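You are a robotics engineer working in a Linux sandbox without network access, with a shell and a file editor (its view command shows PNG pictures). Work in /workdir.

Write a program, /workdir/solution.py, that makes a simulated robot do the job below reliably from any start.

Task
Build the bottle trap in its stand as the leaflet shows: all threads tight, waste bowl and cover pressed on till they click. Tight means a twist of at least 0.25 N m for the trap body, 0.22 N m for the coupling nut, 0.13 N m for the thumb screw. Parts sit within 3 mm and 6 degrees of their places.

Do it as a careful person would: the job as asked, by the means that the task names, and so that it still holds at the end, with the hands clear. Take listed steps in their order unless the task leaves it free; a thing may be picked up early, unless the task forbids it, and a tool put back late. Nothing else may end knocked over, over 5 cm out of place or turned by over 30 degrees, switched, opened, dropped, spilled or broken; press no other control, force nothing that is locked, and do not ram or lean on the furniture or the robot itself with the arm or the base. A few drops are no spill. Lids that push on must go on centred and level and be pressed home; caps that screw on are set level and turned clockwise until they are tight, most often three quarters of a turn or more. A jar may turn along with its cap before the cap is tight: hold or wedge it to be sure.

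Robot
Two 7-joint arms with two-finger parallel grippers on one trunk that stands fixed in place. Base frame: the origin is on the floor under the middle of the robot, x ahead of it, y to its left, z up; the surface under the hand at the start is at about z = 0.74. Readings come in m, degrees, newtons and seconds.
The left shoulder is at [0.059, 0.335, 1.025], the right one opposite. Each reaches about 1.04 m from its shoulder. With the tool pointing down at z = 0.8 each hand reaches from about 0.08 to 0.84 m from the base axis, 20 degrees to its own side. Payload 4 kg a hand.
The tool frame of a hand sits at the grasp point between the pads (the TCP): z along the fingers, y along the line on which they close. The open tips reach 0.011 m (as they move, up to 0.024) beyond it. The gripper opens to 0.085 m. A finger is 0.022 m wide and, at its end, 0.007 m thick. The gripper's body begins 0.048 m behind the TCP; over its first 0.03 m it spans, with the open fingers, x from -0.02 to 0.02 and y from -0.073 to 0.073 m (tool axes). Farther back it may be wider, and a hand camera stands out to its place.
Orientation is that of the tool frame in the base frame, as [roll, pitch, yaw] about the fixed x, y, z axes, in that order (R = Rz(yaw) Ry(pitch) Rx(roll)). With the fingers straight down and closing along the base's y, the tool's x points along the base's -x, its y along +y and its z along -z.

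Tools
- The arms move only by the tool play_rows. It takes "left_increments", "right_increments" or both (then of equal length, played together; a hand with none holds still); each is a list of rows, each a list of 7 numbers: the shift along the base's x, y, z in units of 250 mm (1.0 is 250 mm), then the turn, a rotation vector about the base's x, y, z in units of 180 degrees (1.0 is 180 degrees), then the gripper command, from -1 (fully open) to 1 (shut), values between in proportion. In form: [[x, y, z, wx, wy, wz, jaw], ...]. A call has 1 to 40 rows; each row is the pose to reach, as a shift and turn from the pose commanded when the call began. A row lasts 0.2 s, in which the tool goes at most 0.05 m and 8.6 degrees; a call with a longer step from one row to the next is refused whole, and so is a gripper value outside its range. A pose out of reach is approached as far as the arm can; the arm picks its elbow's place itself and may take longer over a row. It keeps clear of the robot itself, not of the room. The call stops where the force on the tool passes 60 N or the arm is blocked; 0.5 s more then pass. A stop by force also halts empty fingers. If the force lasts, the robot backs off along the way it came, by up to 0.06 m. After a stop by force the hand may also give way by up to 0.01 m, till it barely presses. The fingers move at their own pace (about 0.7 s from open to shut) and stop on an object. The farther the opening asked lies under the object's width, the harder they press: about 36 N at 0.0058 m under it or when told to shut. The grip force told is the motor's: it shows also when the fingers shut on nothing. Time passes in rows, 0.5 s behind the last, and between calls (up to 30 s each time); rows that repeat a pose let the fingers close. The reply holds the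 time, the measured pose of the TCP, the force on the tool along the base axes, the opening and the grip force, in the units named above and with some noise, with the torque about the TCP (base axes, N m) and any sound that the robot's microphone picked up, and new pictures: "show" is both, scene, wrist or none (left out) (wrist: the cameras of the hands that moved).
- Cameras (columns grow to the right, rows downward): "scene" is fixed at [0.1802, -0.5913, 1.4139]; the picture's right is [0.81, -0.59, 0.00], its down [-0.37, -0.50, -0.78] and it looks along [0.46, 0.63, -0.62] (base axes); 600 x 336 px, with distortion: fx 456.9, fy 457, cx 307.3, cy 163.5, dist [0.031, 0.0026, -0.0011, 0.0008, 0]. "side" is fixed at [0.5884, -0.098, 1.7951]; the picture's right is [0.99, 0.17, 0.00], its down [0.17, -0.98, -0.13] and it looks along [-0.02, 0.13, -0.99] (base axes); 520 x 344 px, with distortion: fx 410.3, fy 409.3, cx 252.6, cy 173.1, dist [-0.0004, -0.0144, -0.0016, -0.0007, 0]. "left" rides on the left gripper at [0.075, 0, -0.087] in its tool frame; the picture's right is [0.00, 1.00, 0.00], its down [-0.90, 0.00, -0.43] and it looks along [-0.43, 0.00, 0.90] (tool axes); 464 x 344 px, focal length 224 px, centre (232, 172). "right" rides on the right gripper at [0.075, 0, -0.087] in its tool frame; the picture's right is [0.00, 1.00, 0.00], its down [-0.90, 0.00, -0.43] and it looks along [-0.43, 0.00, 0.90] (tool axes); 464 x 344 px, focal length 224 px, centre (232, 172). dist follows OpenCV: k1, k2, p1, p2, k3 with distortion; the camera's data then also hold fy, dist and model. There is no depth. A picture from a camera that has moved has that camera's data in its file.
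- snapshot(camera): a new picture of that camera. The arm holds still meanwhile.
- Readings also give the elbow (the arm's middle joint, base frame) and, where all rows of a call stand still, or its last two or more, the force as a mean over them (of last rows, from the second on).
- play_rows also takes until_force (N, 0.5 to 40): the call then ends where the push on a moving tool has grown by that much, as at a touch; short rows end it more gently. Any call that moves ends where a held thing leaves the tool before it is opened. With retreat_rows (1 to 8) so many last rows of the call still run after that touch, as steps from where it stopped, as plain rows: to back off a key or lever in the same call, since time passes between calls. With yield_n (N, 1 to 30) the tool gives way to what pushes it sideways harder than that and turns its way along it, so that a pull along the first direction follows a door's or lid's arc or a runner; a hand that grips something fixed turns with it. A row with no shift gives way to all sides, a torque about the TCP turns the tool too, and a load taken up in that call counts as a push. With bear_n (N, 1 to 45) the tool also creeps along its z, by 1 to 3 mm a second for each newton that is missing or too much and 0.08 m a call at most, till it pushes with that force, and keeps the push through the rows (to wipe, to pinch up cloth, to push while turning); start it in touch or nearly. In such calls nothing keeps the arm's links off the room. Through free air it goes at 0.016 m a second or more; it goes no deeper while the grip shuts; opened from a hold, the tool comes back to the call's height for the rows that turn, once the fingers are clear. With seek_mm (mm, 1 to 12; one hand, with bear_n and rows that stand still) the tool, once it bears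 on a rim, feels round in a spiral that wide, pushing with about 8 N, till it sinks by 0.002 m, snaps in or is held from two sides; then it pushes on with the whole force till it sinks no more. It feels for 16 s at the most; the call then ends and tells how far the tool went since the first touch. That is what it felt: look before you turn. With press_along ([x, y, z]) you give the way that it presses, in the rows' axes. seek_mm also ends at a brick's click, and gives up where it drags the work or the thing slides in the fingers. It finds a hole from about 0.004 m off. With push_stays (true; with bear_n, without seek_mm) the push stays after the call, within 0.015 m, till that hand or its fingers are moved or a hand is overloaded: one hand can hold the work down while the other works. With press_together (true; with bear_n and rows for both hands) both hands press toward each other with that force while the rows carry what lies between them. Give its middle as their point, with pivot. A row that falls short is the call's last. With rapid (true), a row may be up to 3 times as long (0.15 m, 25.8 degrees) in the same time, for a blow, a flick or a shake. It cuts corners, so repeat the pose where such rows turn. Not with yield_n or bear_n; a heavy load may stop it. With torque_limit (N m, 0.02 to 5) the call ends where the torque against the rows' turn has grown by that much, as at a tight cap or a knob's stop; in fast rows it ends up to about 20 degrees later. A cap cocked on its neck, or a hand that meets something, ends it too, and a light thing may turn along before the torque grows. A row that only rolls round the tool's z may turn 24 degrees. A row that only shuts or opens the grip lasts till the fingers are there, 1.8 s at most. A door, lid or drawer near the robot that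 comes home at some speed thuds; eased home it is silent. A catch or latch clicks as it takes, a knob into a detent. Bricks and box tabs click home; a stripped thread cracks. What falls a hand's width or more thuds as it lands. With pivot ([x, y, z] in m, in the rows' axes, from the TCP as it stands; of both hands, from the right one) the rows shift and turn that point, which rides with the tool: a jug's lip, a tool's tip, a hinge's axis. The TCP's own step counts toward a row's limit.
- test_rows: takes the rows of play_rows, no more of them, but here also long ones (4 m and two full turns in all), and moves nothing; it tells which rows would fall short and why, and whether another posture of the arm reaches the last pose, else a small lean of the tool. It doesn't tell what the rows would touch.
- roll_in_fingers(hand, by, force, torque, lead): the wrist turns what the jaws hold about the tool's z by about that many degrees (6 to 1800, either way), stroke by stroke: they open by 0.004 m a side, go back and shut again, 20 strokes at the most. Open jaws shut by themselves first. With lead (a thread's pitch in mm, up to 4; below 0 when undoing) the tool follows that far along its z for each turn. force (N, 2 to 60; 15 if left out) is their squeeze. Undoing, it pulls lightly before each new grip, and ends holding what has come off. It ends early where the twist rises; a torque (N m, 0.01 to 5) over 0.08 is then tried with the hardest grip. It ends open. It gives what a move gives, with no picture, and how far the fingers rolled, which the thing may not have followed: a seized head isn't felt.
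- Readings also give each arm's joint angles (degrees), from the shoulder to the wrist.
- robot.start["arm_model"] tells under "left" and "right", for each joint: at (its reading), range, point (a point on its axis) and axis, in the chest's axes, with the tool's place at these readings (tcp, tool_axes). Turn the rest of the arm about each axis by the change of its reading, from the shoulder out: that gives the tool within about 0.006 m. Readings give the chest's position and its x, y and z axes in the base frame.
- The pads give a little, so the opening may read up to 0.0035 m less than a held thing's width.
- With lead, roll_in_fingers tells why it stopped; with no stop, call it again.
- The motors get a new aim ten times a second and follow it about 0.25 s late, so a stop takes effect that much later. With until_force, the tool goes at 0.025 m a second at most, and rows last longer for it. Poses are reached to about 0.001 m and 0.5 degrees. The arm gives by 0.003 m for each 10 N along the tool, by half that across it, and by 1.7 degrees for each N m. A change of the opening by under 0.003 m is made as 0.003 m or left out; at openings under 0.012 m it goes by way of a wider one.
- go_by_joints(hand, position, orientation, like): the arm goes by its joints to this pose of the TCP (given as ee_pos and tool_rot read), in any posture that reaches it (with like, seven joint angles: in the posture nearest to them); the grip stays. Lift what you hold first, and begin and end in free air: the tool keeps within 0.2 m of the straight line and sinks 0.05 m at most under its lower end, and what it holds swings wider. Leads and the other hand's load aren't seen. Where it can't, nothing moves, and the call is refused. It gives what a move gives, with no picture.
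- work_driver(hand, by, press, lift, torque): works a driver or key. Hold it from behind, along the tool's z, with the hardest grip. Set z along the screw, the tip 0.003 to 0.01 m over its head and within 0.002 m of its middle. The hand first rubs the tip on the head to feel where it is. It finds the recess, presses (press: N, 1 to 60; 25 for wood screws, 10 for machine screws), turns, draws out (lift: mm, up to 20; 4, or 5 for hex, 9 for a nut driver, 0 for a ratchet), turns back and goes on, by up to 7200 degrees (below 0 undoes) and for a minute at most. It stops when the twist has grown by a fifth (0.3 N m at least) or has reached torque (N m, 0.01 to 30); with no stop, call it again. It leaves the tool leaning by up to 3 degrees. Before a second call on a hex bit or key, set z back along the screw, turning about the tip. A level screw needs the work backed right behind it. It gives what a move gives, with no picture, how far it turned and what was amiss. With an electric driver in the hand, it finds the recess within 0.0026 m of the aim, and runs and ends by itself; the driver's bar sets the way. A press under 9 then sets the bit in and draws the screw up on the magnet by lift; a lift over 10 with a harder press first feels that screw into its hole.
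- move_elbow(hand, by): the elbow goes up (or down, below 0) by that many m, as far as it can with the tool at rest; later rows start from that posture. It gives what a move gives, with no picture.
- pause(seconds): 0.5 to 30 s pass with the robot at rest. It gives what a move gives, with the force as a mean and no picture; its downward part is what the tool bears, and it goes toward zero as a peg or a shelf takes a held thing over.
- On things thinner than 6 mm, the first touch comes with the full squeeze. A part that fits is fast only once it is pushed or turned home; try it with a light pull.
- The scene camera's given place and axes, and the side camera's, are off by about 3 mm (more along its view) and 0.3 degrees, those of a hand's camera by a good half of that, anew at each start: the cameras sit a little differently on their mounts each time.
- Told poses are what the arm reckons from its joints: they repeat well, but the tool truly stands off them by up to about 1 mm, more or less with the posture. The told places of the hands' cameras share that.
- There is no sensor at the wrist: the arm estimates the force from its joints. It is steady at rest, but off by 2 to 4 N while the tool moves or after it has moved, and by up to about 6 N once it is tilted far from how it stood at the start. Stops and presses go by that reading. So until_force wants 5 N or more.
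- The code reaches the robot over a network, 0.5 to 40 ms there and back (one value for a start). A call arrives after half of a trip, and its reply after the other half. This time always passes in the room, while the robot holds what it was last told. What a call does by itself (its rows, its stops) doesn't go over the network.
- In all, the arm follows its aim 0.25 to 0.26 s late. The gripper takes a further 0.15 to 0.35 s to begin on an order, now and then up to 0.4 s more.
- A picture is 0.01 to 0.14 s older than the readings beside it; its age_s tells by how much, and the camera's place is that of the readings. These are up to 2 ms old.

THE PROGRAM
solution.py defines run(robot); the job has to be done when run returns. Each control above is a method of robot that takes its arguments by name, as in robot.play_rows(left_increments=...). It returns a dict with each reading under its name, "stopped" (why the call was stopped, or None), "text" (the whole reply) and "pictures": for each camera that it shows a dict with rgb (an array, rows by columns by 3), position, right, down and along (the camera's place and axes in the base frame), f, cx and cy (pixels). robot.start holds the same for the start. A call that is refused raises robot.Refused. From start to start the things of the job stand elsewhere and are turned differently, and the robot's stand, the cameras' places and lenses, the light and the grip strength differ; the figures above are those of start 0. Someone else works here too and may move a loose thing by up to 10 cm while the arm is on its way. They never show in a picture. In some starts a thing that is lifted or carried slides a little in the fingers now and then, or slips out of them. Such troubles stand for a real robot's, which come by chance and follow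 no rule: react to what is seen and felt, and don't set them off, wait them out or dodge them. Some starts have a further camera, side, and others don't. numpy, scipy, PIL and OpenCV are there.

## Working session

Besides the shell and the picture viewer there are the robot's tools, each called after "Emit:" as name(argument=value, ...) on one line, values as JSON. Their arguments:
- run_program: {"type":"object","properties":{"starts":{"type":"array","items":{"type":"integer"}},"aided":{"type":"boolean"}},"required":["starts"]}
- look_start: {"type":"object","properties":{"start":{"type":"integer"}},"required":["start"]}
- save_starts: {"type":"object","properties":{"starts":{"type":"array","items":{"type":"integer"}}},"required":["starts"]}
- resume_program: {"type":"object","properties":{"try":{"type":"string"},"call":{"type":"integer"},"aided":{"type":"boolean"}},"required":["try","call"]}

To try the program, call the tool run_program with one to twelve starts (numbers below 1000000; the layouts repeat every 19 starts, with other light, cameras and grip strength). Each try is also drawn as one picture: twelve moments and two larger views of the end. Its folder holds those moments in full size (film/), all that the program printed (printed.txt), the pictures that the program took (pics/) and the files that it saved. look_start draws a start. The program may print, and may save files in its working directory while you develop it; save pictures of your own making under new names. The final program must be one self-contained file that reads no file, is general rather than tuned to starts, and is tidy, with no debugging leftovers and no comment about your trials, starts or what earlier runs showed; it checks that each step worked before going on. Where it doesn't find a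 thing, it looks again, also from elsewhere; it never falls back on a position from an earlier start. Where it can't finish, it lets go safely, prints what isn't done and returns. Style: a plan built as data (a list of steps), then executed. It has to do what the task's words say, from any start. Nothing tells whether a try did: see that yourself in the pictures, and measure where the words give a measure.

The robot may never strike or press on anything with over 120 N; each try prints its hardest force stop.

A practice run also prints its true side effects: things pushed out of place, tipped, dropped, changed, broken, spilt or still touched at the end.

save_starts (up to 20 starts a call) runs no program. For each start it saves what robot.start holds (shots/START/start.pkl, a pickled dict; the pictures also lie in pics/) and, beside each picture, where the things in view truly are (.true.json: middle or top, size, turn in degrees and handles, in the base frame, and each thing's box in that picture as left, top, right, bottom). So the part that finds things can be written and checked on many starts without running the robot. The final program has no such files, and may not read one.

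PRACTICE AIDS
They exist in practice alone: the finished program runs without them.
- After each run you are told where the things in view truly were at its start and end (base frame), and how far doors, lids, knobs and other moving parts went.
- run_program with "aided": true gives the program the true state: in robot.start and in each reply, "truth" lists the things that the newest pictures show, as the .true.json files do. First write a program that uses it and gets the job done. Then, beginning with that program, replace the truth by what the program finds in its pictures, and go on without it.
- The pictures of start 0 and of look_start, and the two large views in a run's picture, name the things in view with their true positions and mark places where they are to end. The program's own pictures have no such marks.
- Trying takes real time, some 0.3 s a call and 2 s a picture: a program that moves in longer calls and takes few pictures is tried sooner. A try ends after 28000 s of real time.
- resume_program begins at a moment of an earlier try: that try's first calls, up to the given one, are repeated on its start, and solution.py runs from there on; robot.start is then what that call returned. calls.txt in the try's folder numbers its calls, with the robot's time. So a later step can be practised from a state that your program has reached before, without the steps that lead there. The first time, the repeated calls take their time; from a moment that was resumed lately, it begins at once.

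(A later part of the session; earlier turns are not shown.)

```bash
cd /workdir; wc -l src/*.py; cat src/a_geom.py src/b_parts.py src/c_hand.py
```

```text
   229 src/a_geom.py
    94 src/b_parts.py
    63 src/c_hand.py
   268 src/d_vision.py
   272 src/e_scene.py
   196 src/f_arm.py
   418 src/g_job.py
   350 src/h_build.py
    69 src/i_plan.py
  1959 total
import itertools
from contextlib import contextmanager, nullcontext
from dataclasses import dataclass, replace
from functools import cached_property, lru_cache, partial

import cv2
import numpy as np
from scipy import ndimage, optimize
from scipy.spatial.transform import Rotation

MM = 0.001
EX, EY, EZ = np.eye(3)


# ---------------------------------------------------------------- frames

def turn(axis, degrees):
    return Rotation.from_rotvec(np.asarray(axis, float) * degrees, degrees=True).as_matrix()


def frame(rot=np.eye(3), pos=(0, 0, 0)):
    pose = np.eye(4)
    pose[:3, :3], pose[:3, 3] = rot, pos
    return pose


def shift(x=0.0, y=0.0, z=0.0):
    return frame(pos=(x, y, z))


def inverse(pose):
    return frame(pose[:3, :3].T, -pose[:3, :3].T @ pose[:3, 3])


def apply(pose, points):
    return np.asarray(points) @ pose[:3, :3].T + pose[:3, 3]


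def rotation_vector(rot):
    return Rotation.from_matrix(rot).as_rotvec(degrees=True)


def unit(vector):
    return vector / np.maximum(np.linalg.norm(vector, axis=-1, keepdims=True), 1e-12)


def angle_between(a, b):
    return float(np.degrees(np.arccos(np.clip(unit(a) @ unit(b), -1, 1))))


def heading(vector):
    return float(np.degrees(np.arctan2(vector[1], vector[0])))


def wrap(degrees, period=360.0):
    return (degrees + period / 2) % period - period / 2


def turned_about(pose, point, rot):
    return frame(rot, point - rot @ point) @ pose


def blend(start, end, share):
    rot = Rotation.from_rotvec(rotation_vector(end[:3, :3] @ start[:3, :3].T) * share, degrees=True).as_matrix()
    return frame(rot @ start[:3, :3], start[:3, 3] + share * (end[:3, 3] - start[:3, 3]))


def gap(a, b):
    """Distance and angle between two poses."""
    return np.linalg.norm(a[:3, 3] - b[:3, 3]), np.linalg.norm(rotation_vector(a[:3, :3] @ b[:3, :3].T))


# ---------------------------------------------------------------- shapes

class Solid:
    """A turned solid, or a regular prism, from its counter-clockwise (radius, height) outline in mm."""

    CELL = 0.25 * MM

    def __init__(self, outline, sides=0, pose=np.eye(4)):
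        self.outline = np.array(outline, float) * MM
        self.sides, self.pose, self.to_local = sides, pose, np.linalg.inv(pose)
        cells = np.round(self.outline / self.CELL).astype(np.int32) + 8
        cells[cells[:, 0] == 8, 0] = 0
        section = np.zeros(cells.max(0)[::-1] + 8, np.uint8)
        cv2.fillPoly(section, [cells], 1)
        self.section = cv2.erode(section, np.ones((4, 4), np.uint8)).astype(bool)

    def contains(self, points):
        x, y, z = np.moveaxis(apply(self.to_local, points), -1, 0)
        radius = np.hypot(x, y)
        if self.sides:
            step = 2 * np.pi / self.sides
            radius = radius * np.cos((np.arctan2(y, x) + step / 2) % step - step / 2)
        rows, cols = self.section.shape
        return self.section[np.clip((z / self.CELL + 8.5).astype(int), 0, rows - 1),
                            np.minimum((radius / self.CELL + 8.5).astype(int), cols - 1)]

    def ring(self, radius, height, angles):
        if self.sides:
            step = 2 * np.pi / self.sides
            facing = np.round(angles / step) * step
            radius = radius / np.cos(angles - facing)
        else:
            facing = angles
        flat = np.zeros_like(angles)
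        return (np.stack([radius * np.cos(angles), radius * np.sin(angles), flat + height], -1),
                np.stack([-np.sin(facing), np.cos(facing), flat], -1))

    def edges(self, eye, spacing):
        """Points and tangents of the creases and of the outline as seen from the eye."""
        ex, ey, ez = apply(self.to_local, eye)
        found = []
        for (r0, z0), (r1, z1) in zip(self.outline, np.roll(self.outline, -1, 0)):
            if r0 > 0:
                count = max(8, int(2 * np.pi * r0 / spacing))
                found.append(self.ring(r0, z0, (np.arange(count) + 0.5) * 2 * np.pi / count))
            if z1 - z0 < 2.4 * MM or min(r0, r1) <= 0:
                continue
            if self.sides:
                angles = (np.arange(self.sides) + 0.5) * 2 * np.pi / self.sides
            else:
                cosine = (r0 + (r1 - r0) / (z1 - z0) * (ez - z0)) / max(np.hypot(ex, ey), 1e-9)
                if abs(cosine) >= 1:
                    continue
                angles = np.arctan2(ey, ex) + np.arccos(cosine) * np.array([-1, 1])
            count = max(1, int((z1 - z0) / spacing))
            share = (np.arange(count)[:, None] + 0.5) / count
            for low, high in zip(self.ring(r0, z0, angles)[0], self.ring(r1, z1, angles)[0]):
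                found.append((low + share * (high - low), np.tile(unit(high - low), (count, 1))))
        points, tangents = (np.concatenate(column) for column in zip(*found))
        return apply(self.pose, points), tangents @ self.pose[:3, :3].T

    def surface(self, spacing):
        points = []
        for start, end in zip(self.outline, np.roll(self.outline, -1, 0)):
            count = max(1, int(round(np.linalg.norm(end - start) / spacing)))
            for radius, height in start + (end - start) * np.arange(count)[:, None] / count:
                around = max(1, int(np.ceil(2 * np.pi * radius / spacing)))
                points.append(self.ring(radius, height, np.arange(around) * 2 * np.pi / around)[0])
        return apply(self.pose, np.concatenate(points))


class Hoop(Solid):
    """A ring with a well rounded section, from its radii and its height in mm."""

    def __init__(self, inner, outer, height):
        self.middle, self.half = np.array([[outer + inner, height], [outer - inner, height]]) / 2
        super().__init__(self.farthest(np.array([turn(EZ, angle)[:2, 0] for angle in range(0, 360, 45)])))

    def farthest(self, directions):
        """The points of the section that lie farthest out in these directions."""
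        along = unit(directions * self.half).round(6)
        return self.middle + self.half * np.sign(along) * np.abs(along) ** 0.55

    def edges(self, eye, spacing):
        angles = np.linspace(0, 2 * np.pi, max(8, int(2 * np.pi * self.middle[0] * MM / spacing)), endpoint=False)
        sight = np.c_[eye[0] * np.cos(angles) + eye[1] * np.sin(angles), 0 * angles + eye[2]] / MM - self.middle
        normals = sight[:, ::-1] * (1, -1)
        return self.ring(*self.farthest(np.concatenate([normals, -normals])).T * MM, np.tile(angles, 2))


class Box:
    """A box between two corners given in mm."""

    def __init__(self, low, high):
        self.low, self.high = np.array(low, float) * MM, np.array(high, float) * MM

    def contains(self, points):
        return np.all((points > self.low + 0.3 * MM) & (points < self.high - 0.3 * MM), -1)

    def edges(self, eye, spacing):
        points, tangents = [], []
        for axis in range(3):
            count = max(1, int((self.high - self.low)[axis] / spacing))
            for corner in itertools.product(*[(self.low[i], self.high[i]) if i != axis else (0,) for i in range(3)]):
                along = self.low[axis] + (self.high - self.low)[axis] * (np.arange(count) + 0.5) / count
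                points.append(np.array(corner) + along[:, None] * np.eye(3)[axis])
                tangents.append(np.tile(np.eye(3)[axis], (count, 1)))
        return np.concatenate(points), np.concatenate(tangents)

    def surface(self, spacing):
        ticks = [np.linspace(a, b, int(np.ceil((b - a) / spacing)) + 1) for a, b in zip(self.low, self.high)]
        points = np.stack(np.meshgrid(*ticks), -1).reshape(-1, 3)
        return points[~self.contains(points)]


class Shape:
    """A union of solids."""

    def __init__(self, *solids):
        self.solids = solids
        self.cloud = np.concatenate([solid.surface(4 * MM) for solid in solids])
        self.middle = (self.cloud.min(0) + self.cloud.max(0)) / 2
        self.reach = np.linalg.norm(self.cloud - self.middle, axis=1).max()
        self.samples = self.cloud[np.linspace(0, len(self.cloud) - 1, 97).astype(int)]

    def contains(self, points):
        return np.any([solid.contains(points) for solid in self.solids], 0)

    def hides(self, points, eye, step=1.0 * MM):
        """Which points lie behind this shape as seen from the eye, all in the shape's frame."""
        hidden = np.zeros(len(points), bool)
        rays = unit(eye - points)
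        nearest = np.sum((self.middle - points) * rays, 1)
        chord = self.reach ** 2 - np.sum((self.middle - points) ** 2, 1) + nearest ** 2
        close = (chord > 0) & (nearest + np.sqrt(np.abs(chord)) > 0)
        if close.any():
            first = np.maximum(nearest - np.sqrt(np.abs(chord)), 0.6 * MM)[close]
            length = (nearest + np.sqrt(np.abs(chord)))[close] - first
            travel = first[:, None] + np.arange(0, max(length.max(), step), step)
            samples = points[close, None] + travel[..., None] * rays[close, None]
            hidden[close] = self.contains(samples.astype(np.float32)).any(1)
        return hidden

    def visible_edges(self, eye, spacing):
        points, tangents = (np.concatenate(column) for column in zip(*[s.edges(eye, spacing) for s in self.solids]))
        seen = ~self.hides(points, eye)
        return points[seen], tangents[seen]

    def settled(self, down):
        """The pose in which the shape comes to rest at height 0 when it is set down this way round."""
        arms, basis = self.cloud - self.cloud.mean(0), np.eye(3)[np.abs(down) < 0.5]
        if not down[2]:
            lean = optimize.minimize(lambda lean: (arms @ unit(down + lean @ basis)).max(), [0, 0], method="Nelder-Mead",
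                                     options={"initial_simplex": [[0.05, 0.05], [-0.05, 0.05], [0, -0.05]]}).x
            down = unit(down + lean @ basis)
        rot = turn(unit(np.cross(down, -EZ)) if down[2] < 1 else EX, angle_between(down, -EZ))
        return frame(rot, -EZ * (self.cloud @ rot[2]).min())
# ---------------------------------------------------------------- the kit (lengths in mm)

def tube(inner, outer, height, foot=0.0):
    return [(inner, foot), (outer, foot), (outer, foot + height), (inner, foot + height)]


def turned(*outline):
    return Shape(Solid(outline))


def rails(x, y):
    return [Box((x - 34, y + side * 12 - 3.3, 0), (x + 34, y + side * 12 + 3.3, 7)) for side in (-1, 1)]


@dataclass(frozen=True, eq=False)
class Item:
    """A piece of the kit. Its frame has the origin under its foot and z along its axis."""

    name: str
    colour: str
    shape: Shape
    width: float = 0.0       # across the place where it is gripped
    grip: float = 0.0        # of the finger tips above its foot
    foot_grip: float = 0.0   # the same, when it stands on its head and is taken by its foot
    seat: float = 0.0        # of its foot above the board, once it is home
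    proud: float = 0.0       # how far above the seat it rests before it is screwed or pressed home
    period: float = 0.0      # degrees after which it looks the same again; 0 if it is round
    wall: float = 0.0        # from its axis to between the fingers, for a rubber ring, which is taken by its wall

    @property
    def height(self):
        return self.shape.cloud[:, 2].max()

    @property
    def is_ring(self):
        return self.height < 10 * MM

    def span(self, low, high):
        """Its greatest width between two heights, in mm."""
        points = self.shape.solids[0].surface(2 * MM)
        return round(2 * np.hypot(*points[(points[:, 2] >= low) & (points[:, 2] <= high), :2].T).max() / MM, 1)

    @cached_property
    def rests(self):
        """The ways it can lie on a level surface: upright, on a side, upside down; a ring also on its rails."""
        if self.is_ring:
            return [shift(z=RAIL_HEIGHT), np.eye(4)]
        side = self.shape.settled(EY)
        sides = [side] if abs(side[2, 2]) < 0.99 else []
        if self.period == 360:
            sides += [side @ frame(turn(EZ, -roll)) for roll in (102, 204)]
        return [np.eye(4), *sides, self.shape.settled(EZ)]


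TABLE_HEIGHT, BOARD_THICKNESS, RAIL_HEIGHT = 0.74, 16 * MM, 7 * MM
BOARD_HALF_SIZE = np.array([145, 360]) * MM
SCREW_PEG = shift(5 * MM, -220 * MM)
FIXTURES = Shape(*rails(95, 130), *rails(-85, 220), *rails(-85, 305), *rails(5, -130), *rails(95, -130),
                 Solid(tube(0, 12, 22), pose=shift(5 * MM, 220 * MM)), Solid(tube(3.4, 9, 15), pose=SCREW_PEG))
BOARD = Item("parts board", "board", Shape(Box((-145, -360, -16), (145, 360, 0)), *FIXTURES.solids), period=360)
STAND = Item("stand", "wood", Shape(Box((-70, -80, 0), (70, 80, 20)),
                                    Solid(tube(25.8, 36, 14, 20), 6, frame(turn(EZ, 90)))), period=180)

CUP = Item("trap cup", "white", Shape(
    Solid([(0, 15.4), (29.6, 15.4), (29.6, 40.6), (26.1, 40.6), (26.1, 58), (23.3, 58), (23.3, 19), (0, 19)]),
    Solid(tube(0, 25.2, 15.4), 6, frame(turn(EZ, 90)))), width=52, grip=44, foot_grip=28, seat=20, period=60)
SIEVE = Item("hair sieve", "teal", turned((0, 0), (22.5, 0), (22.5, 49), (19.4, 49), (19.4, 2), (0, 2)),
             width=44.8, grip=40.5, foot_grip=15, seat=39)
SEAL = Item("cup seal", "black", Shape(Hoop(26.6, 30, 5)), width=5.8, grip=1.5, seat=60.4, wall=27.1)
BODY = Item("trap body", "white", Shape(
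    Solid([(27, 0), (29.7, 0), (29.7, 62.5), (27.4, 64.5), (20.9, 64.5), (20.9, 76), (16.6, 76), (16.6, 60), (27, 60)]),
    Solid(tube(13, 16, 42.5, 27), pose=frame(turn(EY, 90), (0, 0, 43 * MM)))),
    width=42, grip=66, foot_grip=20, seat=65, proud=6, period=360)
PIPE = Item("dip pipe", "grey", turned((13.3, 0), (15.8, 0), (15.8, 71.6), (19.3, 71.6), (19.3, 74.6), (15.8, 74.6),
                                       (15.8, 127), (13.3, 127)), width=32, grip=98, foot_grip=25, seat=69.4)
WASHER = Item("pipe washer", "red", Shape(Hoop(16.5, 20.5, 7)), width=8.2, grip=3.5, seat=144, wall=16.4)
SLIP_RING = Item("slip ring", "blue", Shape(Hoop(16.6, 20.5, 5)), width=40.8, seat=151)
NUT = Item("coupling nut", "white", turned((22.2, 0), (25.3, 0), (25.3, 29), (17.2, 29), (17.2, 26.2), (22.2, 26.2)),
           width=50.8, grip=13, foot_grip=15, seat=131, proud=6)
BOWL = Item("waste bowl", "white", turned(
    (16.3, 0), (20, 0), (20, 19.2), (25.7, 19.2), (25.7, 36.7), (29.9, 36.7), (29.9, 40.5), (24.2, 40.5), (24.2, 48),
    (22.1, 48), (22.1, 22), (6.5, 22), (6.5, 29.5), (3.3, 29.5), (3.3, 18), (16.3, 18)),
    width=48.4, grip=41.5, foot_grip=15, seat=178, proud=1.2)
GASKET = Item("waste gasket", "orange", Shape(Hoop(24.9, 30, 5)), width=7.7, grip=2, seat=218.4, wall=26.2)
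FIBRE_WASHER = Item("fibre washer", "yellow", Shape(Hoop(24.7, 30, 4)), width=59.6, seat=223.2)
STRAINER = Item("waste strainer", "steel", turned(
    (3.7, 0), (21.3, 0), (21.3, 16.1), (29.7, 16.1), (29.7, 18.5), (19.1, 18.5), (19.1, 2.2), (3.7, 2.2)),
    width=59.2, grip=12, foot_grip=11, seat=211.2)
SCREW = Item("thumb screw", "brass", turned((0, 0), (2.7, 0), (2.7, 13.2), (8.8, 13.2), (8.8, 43), (0, 43)),
             width=17.6, grip=30, foot_grip=22, seat=202, proud=6)
COVER = Item("waste cover", "steel", turned(
    (9.3, 0), (13.8, 0), (13.8, 11.2), (29, 11.2), (29, 15.7), (25.9, 18.8), (0, 18.8), (0, 11.2), (9.3, 11.2)),
    width=57.6, grip=9, foot_grip=9, seat=233.6, proud=1.6)
PARTS = (CUP, SIEVE, SEAL, BODY, PIPE, WASHER, SLIP_RING, NUT, BOWL, GASKET, FIBRE_WASHER, STRAINER, SCREW, COVER)
# ---------------------------------------------------------------- the hand (tool frame)

FULL_OPENING, PAD_HALF_WIDTH, JAW_ROOM = 0.085, 11 * MM, 10 * MM
DOWN = np.diag([-1.0, 1.0, -1.0])
HAND_BULK = Shape(Box((-45, -76, -360), (98, 76, -25)))


def tip_reach(opening):
    """How far the finger tips reach beyond the tool's origin at this opening."""
    sine = 0.643 - (FULL_OPENING - opening) / 2 / 0.05715
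    return 0.011 + 0.05715 * (np.sqrt(1 - sine ** 2) - 0.766)


def tool_rotation(yaw, pitch=0.0):
    """Fingers down, camera opposite to the yaw heading; the pitch swings the fingers toward that heading."""
    return turn(EZ, yaw) @ turn(EY, -pitch) @ DOWN


def hand_boxes(opening):
    """Boxes that enclose the hand and the wrist; the first two are the pads."""
    y, z = opening / 2 / MM, tip_reach(opening) / MM
    fingers = [(11, y, y + 7, z - 37.5, z), (8, y, y + 15, z - 10, z - 4), (8, y, y + 19, z - 17, z - 10),
               (12, y, y + 25, z - 26, z - 17), (18, y, y + 33, z - 45, z - 26),
               (20, max(y - 8, 0), min(y + 45, 76), z - 62, z - 42), (20, 0, 76, -92, z - 60)]
    boxes = [Box((-x, min(s * y0, s * y1), z0), (x, max(s * y0, s * y1), z1))
             for x, y0, y1, z0, z1 in fingers for s in (-1, 1)]
    return boxes + [Box((-20, -42, -100), (20, 42, -48)), Box((-55, -20, -121), (-30, 20, -81)),
                    Box((62, -25, -115), (98, 25, -81)), Box((38, -20, -125), (75, 20, -100)),
                    Box((35, -45, -177), (85, 45, -128)), Box((-42, -42, -360), (42, 42, -97))]


@lru_cache
def hand_cloud(opening):
    """Points on the hand, closer together on the fingers."""
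    return np.concatenate([box.surface((5 if i < 10 else 12) * MM) for i, box in enumerate(hand_boxes(opening))])


@dataclass(frozen=True, eq=False)
class Grasp:
    """A way to hold a part: the tool's pose in the part's frame, the width between the pads, and how poor a way it is."""

    tool: np.ndarray
    width: float
    cost: float = 0.0

    @property
    def opening(self):
        return self.width + JAW_ROOM


def clasp(width, grip, spin=0.0, pitch=0.0, deepest=np.inf):
    """A grasp across a part's axis, with the pads' lowest corner at the grip height, at most so deep past the axis."""
    cosine, sine, reach = np.cos(np.radians(pitch)), np.sin(np.radians(abs(pitch))), tip_reach(width)
    past_axis = min(max(PAD_HALF_WIDTH * (2 * cosine - max(0, 1 - abs(pitch) / 30)), 10 * MM), deepest)
    along = (past_axis - reach * sine - PAD_HALF_WIDTH * abs(cosine)) * np.sign(pitch)
    tool = frame(tool_rotation(0, pitch), (along, 0, grip + reach * cosine + PAD_HALF_WIDTH * sine))
    return Grasp(frame(turn(EZ, spin)) @ tool, width)


def pinch(width, grip, spin, pitch, aside=0.0):
    """A grasp with the middle of the finger tips at the grip height, this far aside from the part's axis."""
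    tips = frame(tool_rotation(0, pitch), (0, aside, grip))
    return Grasp(frame(turn(EZ, spin)) @ tips @ shift(z=-tip_reach(width)), width)
```

```bash
cd /workdir; cat src/f_arm.py src/g_job.py
```

```text
# ---------------------------------------------------------------- arms

class Trouble(Exception):
    """Something did not go as planned; the step may be tried again."""


class Arm:
    """One arm: its readings, a model of its reach with the elbow up, and its moves."""

    ROLL_LIMIT, BEND_RANGE = 150.0, (28.0, 112.0)

    def __init__(self, robot, side):
        self.robot, self.side = robot, side
        start, model = robot.start, robot.start["arm_model"][side]
        chest = frame(np.transpose(start["chest axes"]), start["chest position"])
        joints = apply(chest, [model["point"][i] for i in (1, 3, 5)] + [model["tcp"]])
        self.shoulder, self.outward = joints[0], np.sign(joints[0][1])
        self.upper, self.fore, self.hand = np.linalg.norm(np.diff(joints, axis=0), axis=1)
        self.longest = self.upper + self.fore - 8 * MM
        self.roll_sign = np.sign(np.dot(model["axis"][6], model["tool_axes"][2]))
        self.correction, self.mount, self.tint = np.zeros(3), np.eye(4), None
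        self.held, self.in_hand, self.held_width, self.clicked = None, None, 0.0, False
        self.read(start)
        self.aim, self.opening = self.pose, FULL_OPENING

    def read(self, reply):
        value = {key[len(self.side) + 1:]: np.array(v) for key, v in reply.items() if key.startswith(self.side)}
        rot = Rotation.from_euler("xyz", value["tool_rot"], degrees=True).as_matrix()
        self.pose = frame(rot, value["ee_pos"] + self.correction)
        self.force, self.torque, self.joints = value["force"], value["ft_torque"], value["joint angles"]
        self.width, self.squeeze, self.elbow = float(value["width"]), float(value["grasp_force"]), value["elbow"]
        heard = " ".join(line for line in reply.get("text", "").splitlines() if line.startswith("heard"))
        self.clicked |= "snap" in heard or "click" in heard
        self.reply = reply

    def correct(self, offset):
        """Takes it that the hand truly stands this far from where it was thought to."""
        self.correction = self.correction + offset
        self.pose, self.aim = shift(*offset) @ self.pose, shift(*offset) @ self.aim

    def rest(self):
        self.read(self.robot.pause(seconds=0.5))

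    def look(self):
        self.rest()
        picture = self.robot.snapshot(camera=self.side)["pictures"][self.side]
        picture = {**picture, "position": picture["position"] + self.correction}
        return View(picture, self.pose, self.width, self.mount, self.tint)

    @property
    def load(self):
        """The pose of the held part."""
        return self.pose @ self.in_hand

    def cloud(self):
        """Points on the hand and on what it holds, in the tool's frame."""
        held = [apply(self.in_hand, self.held.shape.cloud[::3])] if self.held else []
        return np.concatenate([hand_cloud(self.held_width if self.held else self.opening), *held])

    def posture(self, pose):
        """Distance from shoulder to wrist, and the wrist's bend and roll, at this pose."""
        axis = pose[:3, 2]
        span = pose[:3, 3] - self.hand * axis - self.shoulder
        stretch, along = np.linalg.norm(span), unit(span)
        foot = min((self.upper ** 2 - self.fore ** 2 + stretch ** 2) / (2 * stretch), self.upper)
        forearm = span - foot * along - np.sqrt(self.upper ** 2 - foot ** 2) * unit(EZ - along[2] * along)
        return stretch, angle_between(forearm, axis), -heading(forearm @ pose[:3, :2])

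    def effort(self, pose):
        """How awkward the pose is for this arm; infinite if it is out of reach."""
        stretch, bend, roll = self.posture(pose)
        if not (0.36 < stretch <= self.longest and abs(roll) < self.ROLL_LIMIT
                and self.BEND_RANGE[0] < bend < self.BEND_RANGE[1]):
            return np.inf
        return (roll / 120) ** 4 + 3 * stretch + 12 * max(0.0, stretch - self.longest + 0.05)

    def rolled(self, pose, roll):
        """The pose, brought within reach and with the wrist rolled this far from its middle."""
        pose = self.leaned(pose)
        return pose @ frame(turn(EZ, roll - self.posture(pose)[2]))

    def leaned(self, pose, pivot=None):
        """The pose, leaned about the pivot by as little as brings it within reach."""
        pivot = pose[:3, 3] if pivot is None else pivot
        hinge = unit(np.cross(pivot - self.shoulder, EZ))
        for _ in range(40):
            excess = self.posture(pose)[0] - self.longest
            if excess <= 0:
                break
            pose = turned_about(pose, pivot, turn(hinge, np.degrees(excess / self.hand) + 0.02))
        return pose

    def rows(self, start, poses):
        jaw, spin = 1 - 2 * self.opening / FULL_OPENING, np.zeros(3)
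        for pose in poses:
            short = rotation_vector(pose[:3, :3] @ start[:3, :3].T)
            spin = min(short, short - 360 * unit(short), key=lambda option: np.linalg.norm(option - spin))
            yield [*((pose[:3, 3] - start[:3, 3]) / 0.25).tolist(), *(spin / 180).tolist(), float(jaw)]

    def play(self, poses, **options):
        """Goes through the poses, one a row; returns why it stopped early, or None."""
        for first in range(0, len(poses), 36):
            batch = poses[first:first + 36]
            self.read(self.robot.play_rows(**{self.side + "_increments": list(self.rows(self.aim, batch))}, **options))
            stopped = self.reply["stopped"]
            self.aim = self.pose if stopped else batch[-1]
            if stopped:
                return stopped
        return None

    def follow(self, poses):
        """Goes through the poses in free air and checks that the hand arrives with what it holds."""
        while poses:
            batch, poses = poses[:15], poses[15:]
            stopped = self.play(batch)
            if stopped and "left the tool" in stopped and not self.held:
                nearest = np.argmin([np.dot(gap(self.pose, pose), (200, 1)) for pose in batch])
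                poses = self.line(self.aim, batch[nearest]) + batch[nearest + 1:] + poses
                continue
            distance, angle = gap(self.pose, self.aim)
            if distance > 1.5 * MM or angle > 1:
                self.aim = self.pose
            if stopped or distance > 10 * MM or angle > 3:
                raise Trouble(f"the {self.side} hand did not arrive ({stopped or 'it fell short'})")
            if len(batch) > 4:
                self.raise_elbow()

    def raise_elbow(self):
        """Rolling the wrist swings the elbow aside; this brings it back up."""
        along = unit(self.pose[:3, 3] - self.hand * self.pose[:3, 2] - self.shoulder)
        if angle_between(np.cross(along, self.elbow - self.shoulder), np.cross(along, EZ)) > 18:
            self.read(self.robot.move_elbow(hand=self.side, by=0.25))

    def line(self, start, end, step=0.04):
        distance, angle = gap(start, end)
        count = int(np.ceil(max(distance / step, angle / 8, 1)))
        return [blend(start, end, (i + 1) / count) for i in range(count)]

    def swing(self, start, end):
        """A straight path on which the wrist rolls the way that keeps it off its stop."""
        now = self.roll_sign * self.joints[6]
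        first, last = now + wrap(self.posture(start)[2] - now), self.posture(end)[2]
        level = start.copy()
        level[:3, 3] = end[:3, 3]
        hinge = np.cross(start[:3, 2], end[:3, 2])
        level[:3, :3] = turn(unit(hinge), angle_between(start[:3, 2], end[:3, 2])) @ start[:3, :3]
        count, path = int(max(gap(start, level)[0] / 0.04, (gap(start, level)[1] + abs(last - first)) / 7.5)) + 1, []
        for share in np.arange(1, count) / count:
            pose = self.leaned(blend(start, level, share))
            path.append(pose @ frame(turn(EZ, first + share * (last - first) - self.posture(pose)[2])))
        return [pose for a, b in zip([start] + path, path + [end]) for pose in self.line(a, b, 0.048)]

    def move(self, goal, step=0.04):
        self.follow(self.line(self.aim, goal, step))

    def settle(self, goal):
        """Goes to a pose near by and corrects what is left by the readings."""
        self.move(goal)
        tried = 0.0
        for _ in range(6):
            distance, angle = gap(self.pose, goal)
            tried += distance / 2
            if distance < 0.35 * MM and angle < 0.25 or tried > 4 * MM:
                break
            self.aim = blend(goal, self.pose, 0.5)
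            self.play([goal])

    def feel(self, goal, force=7.0, step=2.5 * MM):
        """Goes slowly toward the goal; returns whether it met something on the way."""
        stopped = self.play(self.line(self.aim, goal, step), until_force=force)
        if stopped and "left the tool" in stopped:
            if self.held:
                raise Trouble(f"the {self.held.name} has left the fingers")
            return self.feel(goal, force, step)
        return bool(stopped)

    def roll(self, degrees, step, **options):
        """Rolls the tool round its own axis; returns why it stopped early, or None."""
        angles = np.linspace(0, degrees, int(np.ceil(abs(degrees) / step)) + 1)[1:]
        return self.play([self.aim @ frame(turn(EZ, angle)) for angle in angles], **options)

    def rise(self, height, step=0.04):
        self.move(self.leaned(shift(z=height) @ self.aim), step)

    def set_opening(self, opening):
        self.opening = float(np.clip(opening, 0, FULL_OPENING))
        return self.play([self.aim])

    def grip(self, item, width):
        self.set_opening(0)
        self.held_width = width
        if abs(self.width - width) > 4 * MM:
            raise Trouble(f"the fingers missed the {item.name}")

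    def holds(self):
        return self.held is not None and abs(self.width - self.held_width) < 4.5 * MM
# ---------------------------------------------------------------- handling

FITTING_PITCHES = (0, 3, -3, 6, -6, 9, -9, 13, -13, 18, -18, 25, -25)
RAISING_PITCHES = (40, -40, 50, -50, 60, -60, 70, -70)
CARRYING_PITCHES = (90, -90, 75, -75, 105, -105, 60, -60, 120, -120, 45, -45)
CAMERA_DIP = -0.5        # the camera's side of the hand may not point down more than this beside the tower
SPINS = np.arange(0, 360, 15)
SLIDES = np.array(list(itertools.product(range(-6, 7), range(-4, 15))))  # mm along the pads, and down
SLIDE_DOUBTS = 0.004 * SLIDES[:, 0] ** 2 + 0.004 * np.abs(SLIDES[:, 1]) + 0.003 * np.minimum(SLIDES[:, 1], 0) ** 2
NUDGES = [np.eye(4)] + [shift(*size * MM * turn(EZ, side)[:, 0]) for size, step in ((1, 90), (2, 45))
                        for side in range(0, 360, step)]
KEY_NUDGES = [frame(turn(EZ, spin)) for spin in (3, -3, 7, -7)]


class TowerMoved(Trouble):
    """The stand is not where it was last seen."""


@dataclass(frozen=True)
class Way:
    """How a part can be taken to a goal, and how awkward that is."""

    cost: float
    hand: Arm
    grasp: Grasp
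    goal: np.ndarray


class Handler:
    """Both arms and what they know: looking, travelling, picking up and putting down."""

    def __init__(self, robot):
        self.hands = [Arm(robot, side) for side in ("left", "right")]
        self.scene, self.last_seen, self.used_grips = None, {}, []

    # -- getting about

    def above(self, hand, pose, relief, ceiling):
        """The pose, moved up or down so that the hand and its load just pass over everything."""
        for _ in range(2):
            points = apply(pose, hand.cloud())
            pose = hand.leaned(shift(z=max(ceiling - points[:, 2].min(), relief.lack(points))) @ pose)
        return pose

    def travel(self, hand, goal, down=True):
        """Goes up, across to above the goal and, unless told not to, straight to it."""
        relief, ceiling = self.scene.relief(), self.scene.top() + 20 * MM
        start, end = (self.above(hand, pose, relief, ceiling) for pose in (hand.aim, goal))
        start = start if start[2, 3] > hand.aim[2, 3] else hand.aim
        end = end if end[2, 3] > goal[2, 3] or not down else hand.leaned(goal)
        path = [max(pose, self.above(hand, pose, relief, ceiling), key=lambda option: option[2, 3])
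                for pose in hand.swing(start, end)]
        path = [hand.aim, start, *path] + [hand.leaned(goal)] * down
        hand.follow([pose for a, b in zip(path, path[1:]) if max(gap(a, b)) > 1e-4 for pose in hand.line(a, b, 0.048)])

    def park(self, hand):
        spot = np.array([0.37, 0.45 * hand.outward, 1.1])
        if np.linalg.norm(hand.aim[:3, 3] - spot) > 0.02:
            self.travel(hand, hand.rolled(frame(DOWN, spot), np.clip(hand.posture(hand.aim)[2], -100, 100)))

    def other(self, hand):
        return self.hands[hand is self.hands[0]]

    # -- looking

    def look_round(self, hand, point):
        """Takes pictures to four sides from high above a point."""
        self.park(self.other(hand))
        pose = frame(DOWN, (point[0], point[1], max(self.scene.board[2, 3] + 0.21, self.scene.top() + 0.04)))
        views = []
        for roll in np.array([135, 45, -45, -135]) * np.copysign(1, hand.posture(hand.aim)[2]):
            self.travel(hand, hand.rolled(pose, roll))
            views.append(hand.look())
        return views

    def find_board(self):
        """Finds the board and the stand from high up; returns each hand's pictures."""
        views = {hand: [] for hand in self.hands}
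        level = TABLE_HEIGHT + BOARD_THICKNESS
        for x, y, yaw in ((0.54, 0.2, 0), (0.46, 0.28, 25), (0.6, 0.2, 180)):
            for hand in self.hands:
                goal = frame(tool_rotation(yaw * hand.outward), (x, y * hand.outward, level + 0.36))
                hand.follow(hand.swing(hand.aim, hand.leaned(goal)))
                views[hand].append(hand.look())
            seen = sum(views.values(), [])
            board_score, board = find_slab(BOARD, seen, ground_grid((0.6, 0, level), (0.4, 0.6), 5 * MM))
            stand_score, stand = find_slab(STAND, seen, ground_grid(board[:3, 3], (0.25, 0.4), 4 * MM))
            if board_score > 0.3 and stand_score > 0.5:
                board[2, 3] = stand[2, 3] = level
                self.scene = Scene(board, stand)
                self.scene.poses[PIPE] = stand
                return views
        raise Trouble("the board and the stand are not to be seen")

    def survey(self):
        """Finds everything, and on the way how each camera sits and how high each hand truly is."""
        views, found = self.find_board(), {}
        for hand in self.hands:
            views[hand] += self.look_round(hand, self.scene.board[:3, 3] + 0.19 * hand.outward * EY)
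            hand.tint = np.median([view.tint for view in views[hand]], 0)
            landmarks = [(FIXTURES, self.scene.board), (STAND.shape, self.scene.stand)]
            hand.mount = hand.mount @ rough_mount(views[hand], landmarks)
            for _ in range(2):
                hand.mount, landmarks = calibrate(views[hand], landmarks, hand.mount)
            found[hand] = [pose for _, pose in landmarks]
        board, stand = (blend(*pair, 0.5) for pair in zip(*found.values()))
< truncated lines 303-350 >
..."
        scene, lost = self.scene, []
        for part, pose in scene.poses.items():
            near = neighbours and part not in scene.built and np.linalg.norm((pose - scene.poses[item])[:3, 3]) < 0.2
            others = scene.others(part)
            if (near or part is item) and view.shown(part, pose, others) > (0.3 if part is item else 0.8):
                score, found = track(part, pose, [view], others, 6 * MM, (6, 6, 0.5, 0.3, 0.3, 0.3 if part is CUP else 3))
                if score < 0.62 * scene.scores[part]:
                    lost.append(part)
                elif part is item:
                    scene.poses[item] = found
        if lost:
            self.search(lost)
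            for part in lost:
                scene.scores[part] *= 0.85 if gap(scene.poses[part], self.last_seen[part])[0] < 4 * MM else 1
            raise Trouble("moved: " + ", ".join(part.name for part in lost))

    # -- choosing a grip

    def spots(self, near):
        """Points all over the board, the nearest first."""
        spots = apply(self.scene.board, ground_grid((0, 0, 0), BOARD_HALF_SIZE - 0.035, 0.0275).reshape(-1, 3))
        return sorted(spots, key=lambda spot: np.linalg.norm(spot - near))

    def grasps(self, item, pose, anyhow=False):
        """Ways to hold the part at this pose with the fingers closing on the level: for fitting it, or just anyhow."""
        width, grip = item.width * MM, item.grip * MM
        down = heading(-pose[2, :3]) if pose[2, 2] < 0.999 else 0
        spins = [spin for spin in down + SPINS if abs(pose[2, :3] @ turn(EZ, spin)[:, 1]) < 0.1]
        if item.wall:
            return [replace(pinch(width, grip, spin, pitch, side * item.wall * MM), cost=0.4 * abs(pitch))
                    for pitch in FITTING_PITCHES[:9] for spin in spins for side in (1, -1)]
        if pose[2, 2] < -0.9:
            width, flipped = item.span(0, item.foot_grip * MM) * MM, frame(turn(EY, 180))
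            return [Grasp(flipped @ clasp(width, -item.foot_grip * MM, -spin, pitch).tool, width, 0.3 * abs(pitch))
                    for pitch in FITTING_PITCHES[:7] for spin in spins]
        grasps = []
        if is_upright(item, pose):
            to_rails = wrap(heading(pose[:3, 1]) + np.array(spins) - heading(self.scene.board[:3, 0]), 180)
            across_rails = item.is_ring * (np.abs(to_rails) > 38)
            grasps = [replace(clasp(width, grip, spin, pitch), cost=0.15 * abs(pitch) + 6 * across)
                      for pitch in FITTING_PITCHES for spin, across in zip(spins, across_rails)]
        if item.is_ring or pose[2, 2] > 0.97:
            return grasps
        holds = [(width, grip - item.proud * MM, 0), (width, grip, 0.5)]
        if anyhow:
            holds += [(item.span(height, height + 0.022) * MM, height, 20 * abs(height + 0.011 - item.height / 2))
                      for height in np.arange(-4 * MM, item.height - 12 * MM, 5 * MM)]
        for width, height, cost in holds:
            middle = apply(pose, EZ * (height + PAD_HALF_WIDTH))
            deepest = middle[2] - self.scene.floor(middle) - 2 * MM
            grasps += [replace(clasp(width, height, down + 180 * (pitch < 0), pitch, deepest),
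                               cost=cost + 0.03 * abs(abs(pitch) - (90 if anyhow else 45)))
                       for pitch in (CARRYING_PITCHES if anyhow else RAISING_PITCHES)]
        return grasps

    def choose(self, item, pose, goals, lift=0.0, anyhow=False):
        """The handiest way to take the part from the pose to one of the goals and the lift above it, or None."""
        scene = self.scene
        at_part, at_goal = (scene.relief(item, *scene.built * scene.on_tower(place)) for place in (pose, goals[0]))

        def crowding(relief, place, grasp):
            room = relief.room(apply(place @ grasp.tool, hand_cloud(grasp.opening)))
            return 0.25 * (relief.MARGINS[0] - room) / MM if room else np.inf

        def repeats(hand, grasp):
            return sum(part is item and user is hand and gap(used.tool, grasp.tool)[1] < 20
                       for part, user, used in self.used_grips)

        options = [(grasp.cost + hand.effort(pose @ grasp.tool) + repeats(hand, grasp), hand, grasp)
                   for grasp in self.grasps(item, pose, anyhow) for hand in self.hands]
        if scene.on_tower(goals[0]):
            options = [option for option in options if option[2].tool[2, 0] > CAMERA_DIP]
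        best, least = None, np.inf
        for cost, hand, grasp in sorted(options, key=lambda option: option[0]):
            if cost >= least:
                break
            cost += crowding(at_part, pose, grasp)
            if cost >= least or item.shape.contains(apply(grasp.tool, hand_cloud(grasp.width + JAW_ROOM / 2))).any():
                continue
            efforts = [max(hand.effort(shift(z=height) @ goal @ grasp.tool) for height in (0, lift)) for goal in goals]
            for index in np.argsort(efforts)[:40]:
                total = cost + efforts[index]
                total += crowding(at_goal, goals[index], grasp) if total < least else 0
                if total < least:
                    best, least = Way(total, hand, grasp, goals[index]), total
        return best

    # -- picking up and putting down

    def pick(self, item, way):
        """Goes to the part, looks again, grips it and lifts it."""
        scene, hand, grasp = self.scene, way.hand, way.grasp
        self.used_grips.append((item, hand, grasp))
        self.park(self.other(hand))
        hand.opening = grasp.opening
        self.travel(hand, scene.poses[item] @ grasp.tool, down=False)
        self.confirm(hand.look(), item)
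        tool = scene.poses[item] @ grasp.tool
        hover = apply(scene.poses[item], item.shape.cloud)[:, 2].max() + 20 * MM - apply(tool, hand.cloud())[:, 2].min()
        hand.move(hand.leaned(shift(z=hover) @ tool))
        self.confirm(hand.look(), item, neighbours=False)
        tool = scene.poses[item] @ grasp.tool
        hand.settle(hand.leaned(shift(z=hover - 15 * MM) @ tool))
        if hand.feel(tool, step=4 * MM) and hand.pose[2, 3] > tool[2, 3] + MM:
            raise Trouble(f"the fingers met something beside the {item.name}")
        hand.settle(tool)
        self.last_seen[item] = scene.poses.pop(item)
        hand.grip(item, grasp.width)
        in_hand, middle = inverse(hand.pose) @ self.last_seen[item], EZ * apply(grasp.tool, EZ * tip_reach(grasp.width))[2]
        in_hand[1, 3] += apply(inverse(grasp.tool), middle)[1] - apply(in_hand, middle)[1]
        hand.held, hand.in_hand = item, in_hand
        hand.rise(0.03, 0.01)

    def check_held(self, hand, view):
        """Measures how the part sits in the fingers."""
        item = hand.held
        if not hand.holds():
            raise Trouble(f"the {item.name} has left the fingers")
        pose, axes = view.tool @ hand.in_hand, view.tool[:3, :3]
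        tips = apply(view.tool, EZ * tip_reach(hand.width))
        slides = SLIDES @ [unit(np.cross(axes[:, 1], EZ)), -EZ] * MM
        unseen = np.abs(unit(slides) @ unit(tips - view.eye)) > 0.9
        slack = (1, 1, 0.7, 3 if item.wall else 0.3, 0.4, 0.5)
        firm = fit(item.shape, pose, [view], slack, radius=3, axes=axes, centre=tips)
        finds = [(max(agreement(item, firm, [view])[0], CONVINCING) + 0.03, firm)]
        for tilt in (0,) if item is SCREW else (0, 4, -4, 8, -8) if item.wall else (0, 4, -4, 9, -9, 16, -16):
            tilted = turned_about(pose, tips, turn(axes[:, 0 if item.wall else 1], tilt))
            best = np.argmax(agreement(item, tilted, [view], (), slides) - SLIDE_DOUBTS - unseen)
            slid = fit(item.shape, shift(*slides[best]) @ tilted, [view], slack, radius=3, axes=axes, centre=tips)
            finds.append((agreement(item, slid, [view])[0] - SLIDE_DOUBTS[best] - (0.003 if item.wall else 0.008) * abs(tilt), slid))
        pose = max(finds, key=lambda find: find[0])[1]
        hand.in_hand = inverse(view.tool) @ (keyed(pose, [view]) if item is CUP else pose)

    def withdraw(self, hand):
        """Opens the fingers a little and lifts them clear."""
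        if hand.force[2] > 4:
            hand.play([shift(z=0.3 * MM) @ hand.pose])
        if hand.opening < hand.width - MM or hand.width < MM:
            hand.set_opening(hand.width + JAW_ROOM)
        lack = self.scene.relief().lack(apply(hand.aim, hand.cloud()))
        if lack > 0:
            hand.rise(lack + 10 * MM, 0.02)

    def let_go(self, hand, pose=None):
        """Opens the fingers and lifts them over the part, which stays at the pose."""
        self.scene.poses[hand.held] = self.last_seen[hand.held] = hand.load if pose is None else pose
        hand.held = None
        self.withdraw(hand)

    def put_down(self, hand, goal):
        """Sets the held part down at the goal."""
        self.travel(hand, goal @ inverse(hand.in_hand), down=False)
        self.check_held(hand, hand.look())
        tool = goal @ inverse(hand.in_hand)
        hand.move(hand.leaned(shift(z=12 * MM) @ tool))
        hand.feel(shift(z=-4 * MM) @ tool, 6, 1.5 * MM)
        self.let_go(hand, goal)

    def put_away(self, hand):
        """Finds a place for the held part and sets it down there, the way up that it came."""
        item, relief, cloud = hand.held, self.scene.relief(), hand_cloud(hand.held_width + JAW_ROOM)

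        def cost(place):
            tool = place @ inverse(hand.in_hand)
            return hand.effort(tool) - relief.room(apply(tool, cloud)) / MM

        near = self.scene.board[:3, 3] + 0.2 * hand.outward * EY
        self.put_down(hand, min(itertools.islice(self.free_places(item, self.last_seen[item], near), 150), key=cost))

    def free_places(self, item, pose, near):
        """Poses on the board at which the part has room when it is this way up, the nearest to a point first."""
        relief, rest = self.scene.relief(item), frame(pose[:3, :3])
        rest = shift(*-apply(rest, item.shape.middle)[:2], -apply(rest, item.shape.cloud)[:, 2].min()) @ rest
        for spot in self.spots(near):
            for spin in SPINS[::2]:
                place = frame(turn(EZ, spin), spot) @ rest
                points = apply(place, item.shape.samples)
                if relief.room(points + 2 * MM * EZ) > 10 * MM and self.scene.floor(points).min() > spot[2] - MM:
                    yield place

    def relocate(self, item, drawback, upright=False):
        """Carries a part to a free place with a small drawback, or stands it up there; returns whether it could."""
        pose = self.scene.poses[item]
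        places = self.free_places(item, np.eye(4) if upright else pose, pose[:3, 3])
        places = ((drawback(place), place) for place in places)
        places = sorted(itertools.islice((pair for pair in places if pair[0] < np.inf), 80), key=lambda pair: pair[0])
        for first in range(0, len(places), 10):
            way = self.choose(item, pose, [place for _, place in places[first:first + 10]], anyhow=True)
            if way:
                self.pick(item, way)
                self.put_down(way.hand, way.goal)
                self.search([item])
                return True
        return False

    def turn_over(self, item):
        """Takes a part that stands on its head by its foot and sets it down with the other hand; returns whether it could."""
        way = self.choose(item, self.scene.poses[item], [self.scene.poses[item]])
        if way:
            self.pick(item, way)
            self.pass_on(way.hand, self.other(way.hand), item.width * MM, clasp(item.width * MM, item.grip * MM).tool)
            self.last_seen[item] = np.eye(4)
            self.put_away(self.other(way.hand))
            self.scene.fallen.discard(item)
            self.search([item])
        return bool(way)

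    def pass_on(self, giver, taker, width, grasp):
        """Holds a part out to the other hand, which takes it from the far end with its fingers crosswise."""
        item, height = giver.held, max(1.1, self.scene.top() + 0.13)
        self.travel(giver, frame(tool_rotation(90 * giver.outward, -90), (0.47, 0.02 * giver.outward, height)))
        self.check_held(giver, giver.look())
        tool = min((giver.load @ frame(turn(EZ, heading(giver.in_hand[0, :3]) + side)) @ grasp for side in (90, -90)),
                   key=lambda tool: taker.effort(tool) - tool[0, 0])
        taker.opening = min(width + 2 * JAW_ROOM, FULL_OPENING)
        self.travel(taker, tool @ shift(z=-0.1))
        taker.settle(tool @ shift(z=-0.04))
        taker.feel(tool, step=4 * MM)
        taker.grip(item, width)
        taker.held, taker.in_hand, giver.held = item, inverse(taker.pose) @ giver.load, None
        giver.set_opening(giver.width + 2 * JAW_ROOM)
        giver.move(giver.aim @ shift(z=-0.1))
        self.park(giver)

    def gauge(self, hand, place, ledge):
        """Touches the ledge beside a hole with the held part, which tells how far it sticks out of the fingers."""
        tool = shift(z=ledge - place[2, 3]) @ place @ shift(x=6 * MM) @ inverse(hand.in_hand)
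        hand.settle(hand.leaned(shift(z=15 * MM) @ tool))
        if not hand.feel(shift(z=-8 * MM) @ tool, 6, 1.5 * MM):
            raise Trouble(f"the {hand.held.name} does not reach down as far as it should")
        hand.in_hand = hand.in_hand @ shift(z=ledge - hand.load[2, 3])
        hand.rise(3 * MM)

    def lower(self, hand, place, rim, nudges, press_on):
        """Lowers the held part by feel, with each nudge in turn; returns whether it got to its place."""
        home = place[2, 3] + min(5 * MM, (rim - place[2, 3]) / 2)
        for nudge in nudges:
            tool = place @ nudge @ inverse(hand.in_hand)
            hand.settle(hand.leaned(shift(z=rim + 2.5 * MM - place[2, 3]) @ tool))
            hand.feel(shift(z=-press_on) @ tool, step=2 * MM)
            if hand.load[2, 3] < home:
                return True
            hand.rise(rim + 3 * MM - hand.load[2, 3], 0.01)
        return False

    def line_up(self, hand, goal, rim, find_base):
        """Looks at the held part and at the rim from beside it, then brings the part over the rim."""
        def hover(base):
            return shift(z=rim + 8 * MM - (base @ goal)[2, 3]) @ base @ goal @ inverse(hand.in_hand)

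        over = hover(find_base())
        aside = shift(*(-55 * MM * unit(over[:3, 0] * (1, 1, 0)))) @ over
        lack = max(self.scene.relief(*self.scene.built).lack(apply(aside, hand.cloud())), 4 * MM)
        if gap(hand.aim, over)[0] < 0.02:
            hand.move(hand.leaned(shift(z=lack) @ over))
            hand.move(hand.leaned(shift(z=lack) @ aside))
        else:
            self.travel(hand, shift(z=lack) @ aside)
        view = hand.look()
        self.check_held(hand, view)
        base = find_base([view], [(hand.held.shape, view.tool @ hand.in_hand)])
        hand.move(hand.leaned(shift(z=lack) @ hover(base)))
        hand.move(hand.leaned(hover(base)))
        return base @ goal
```

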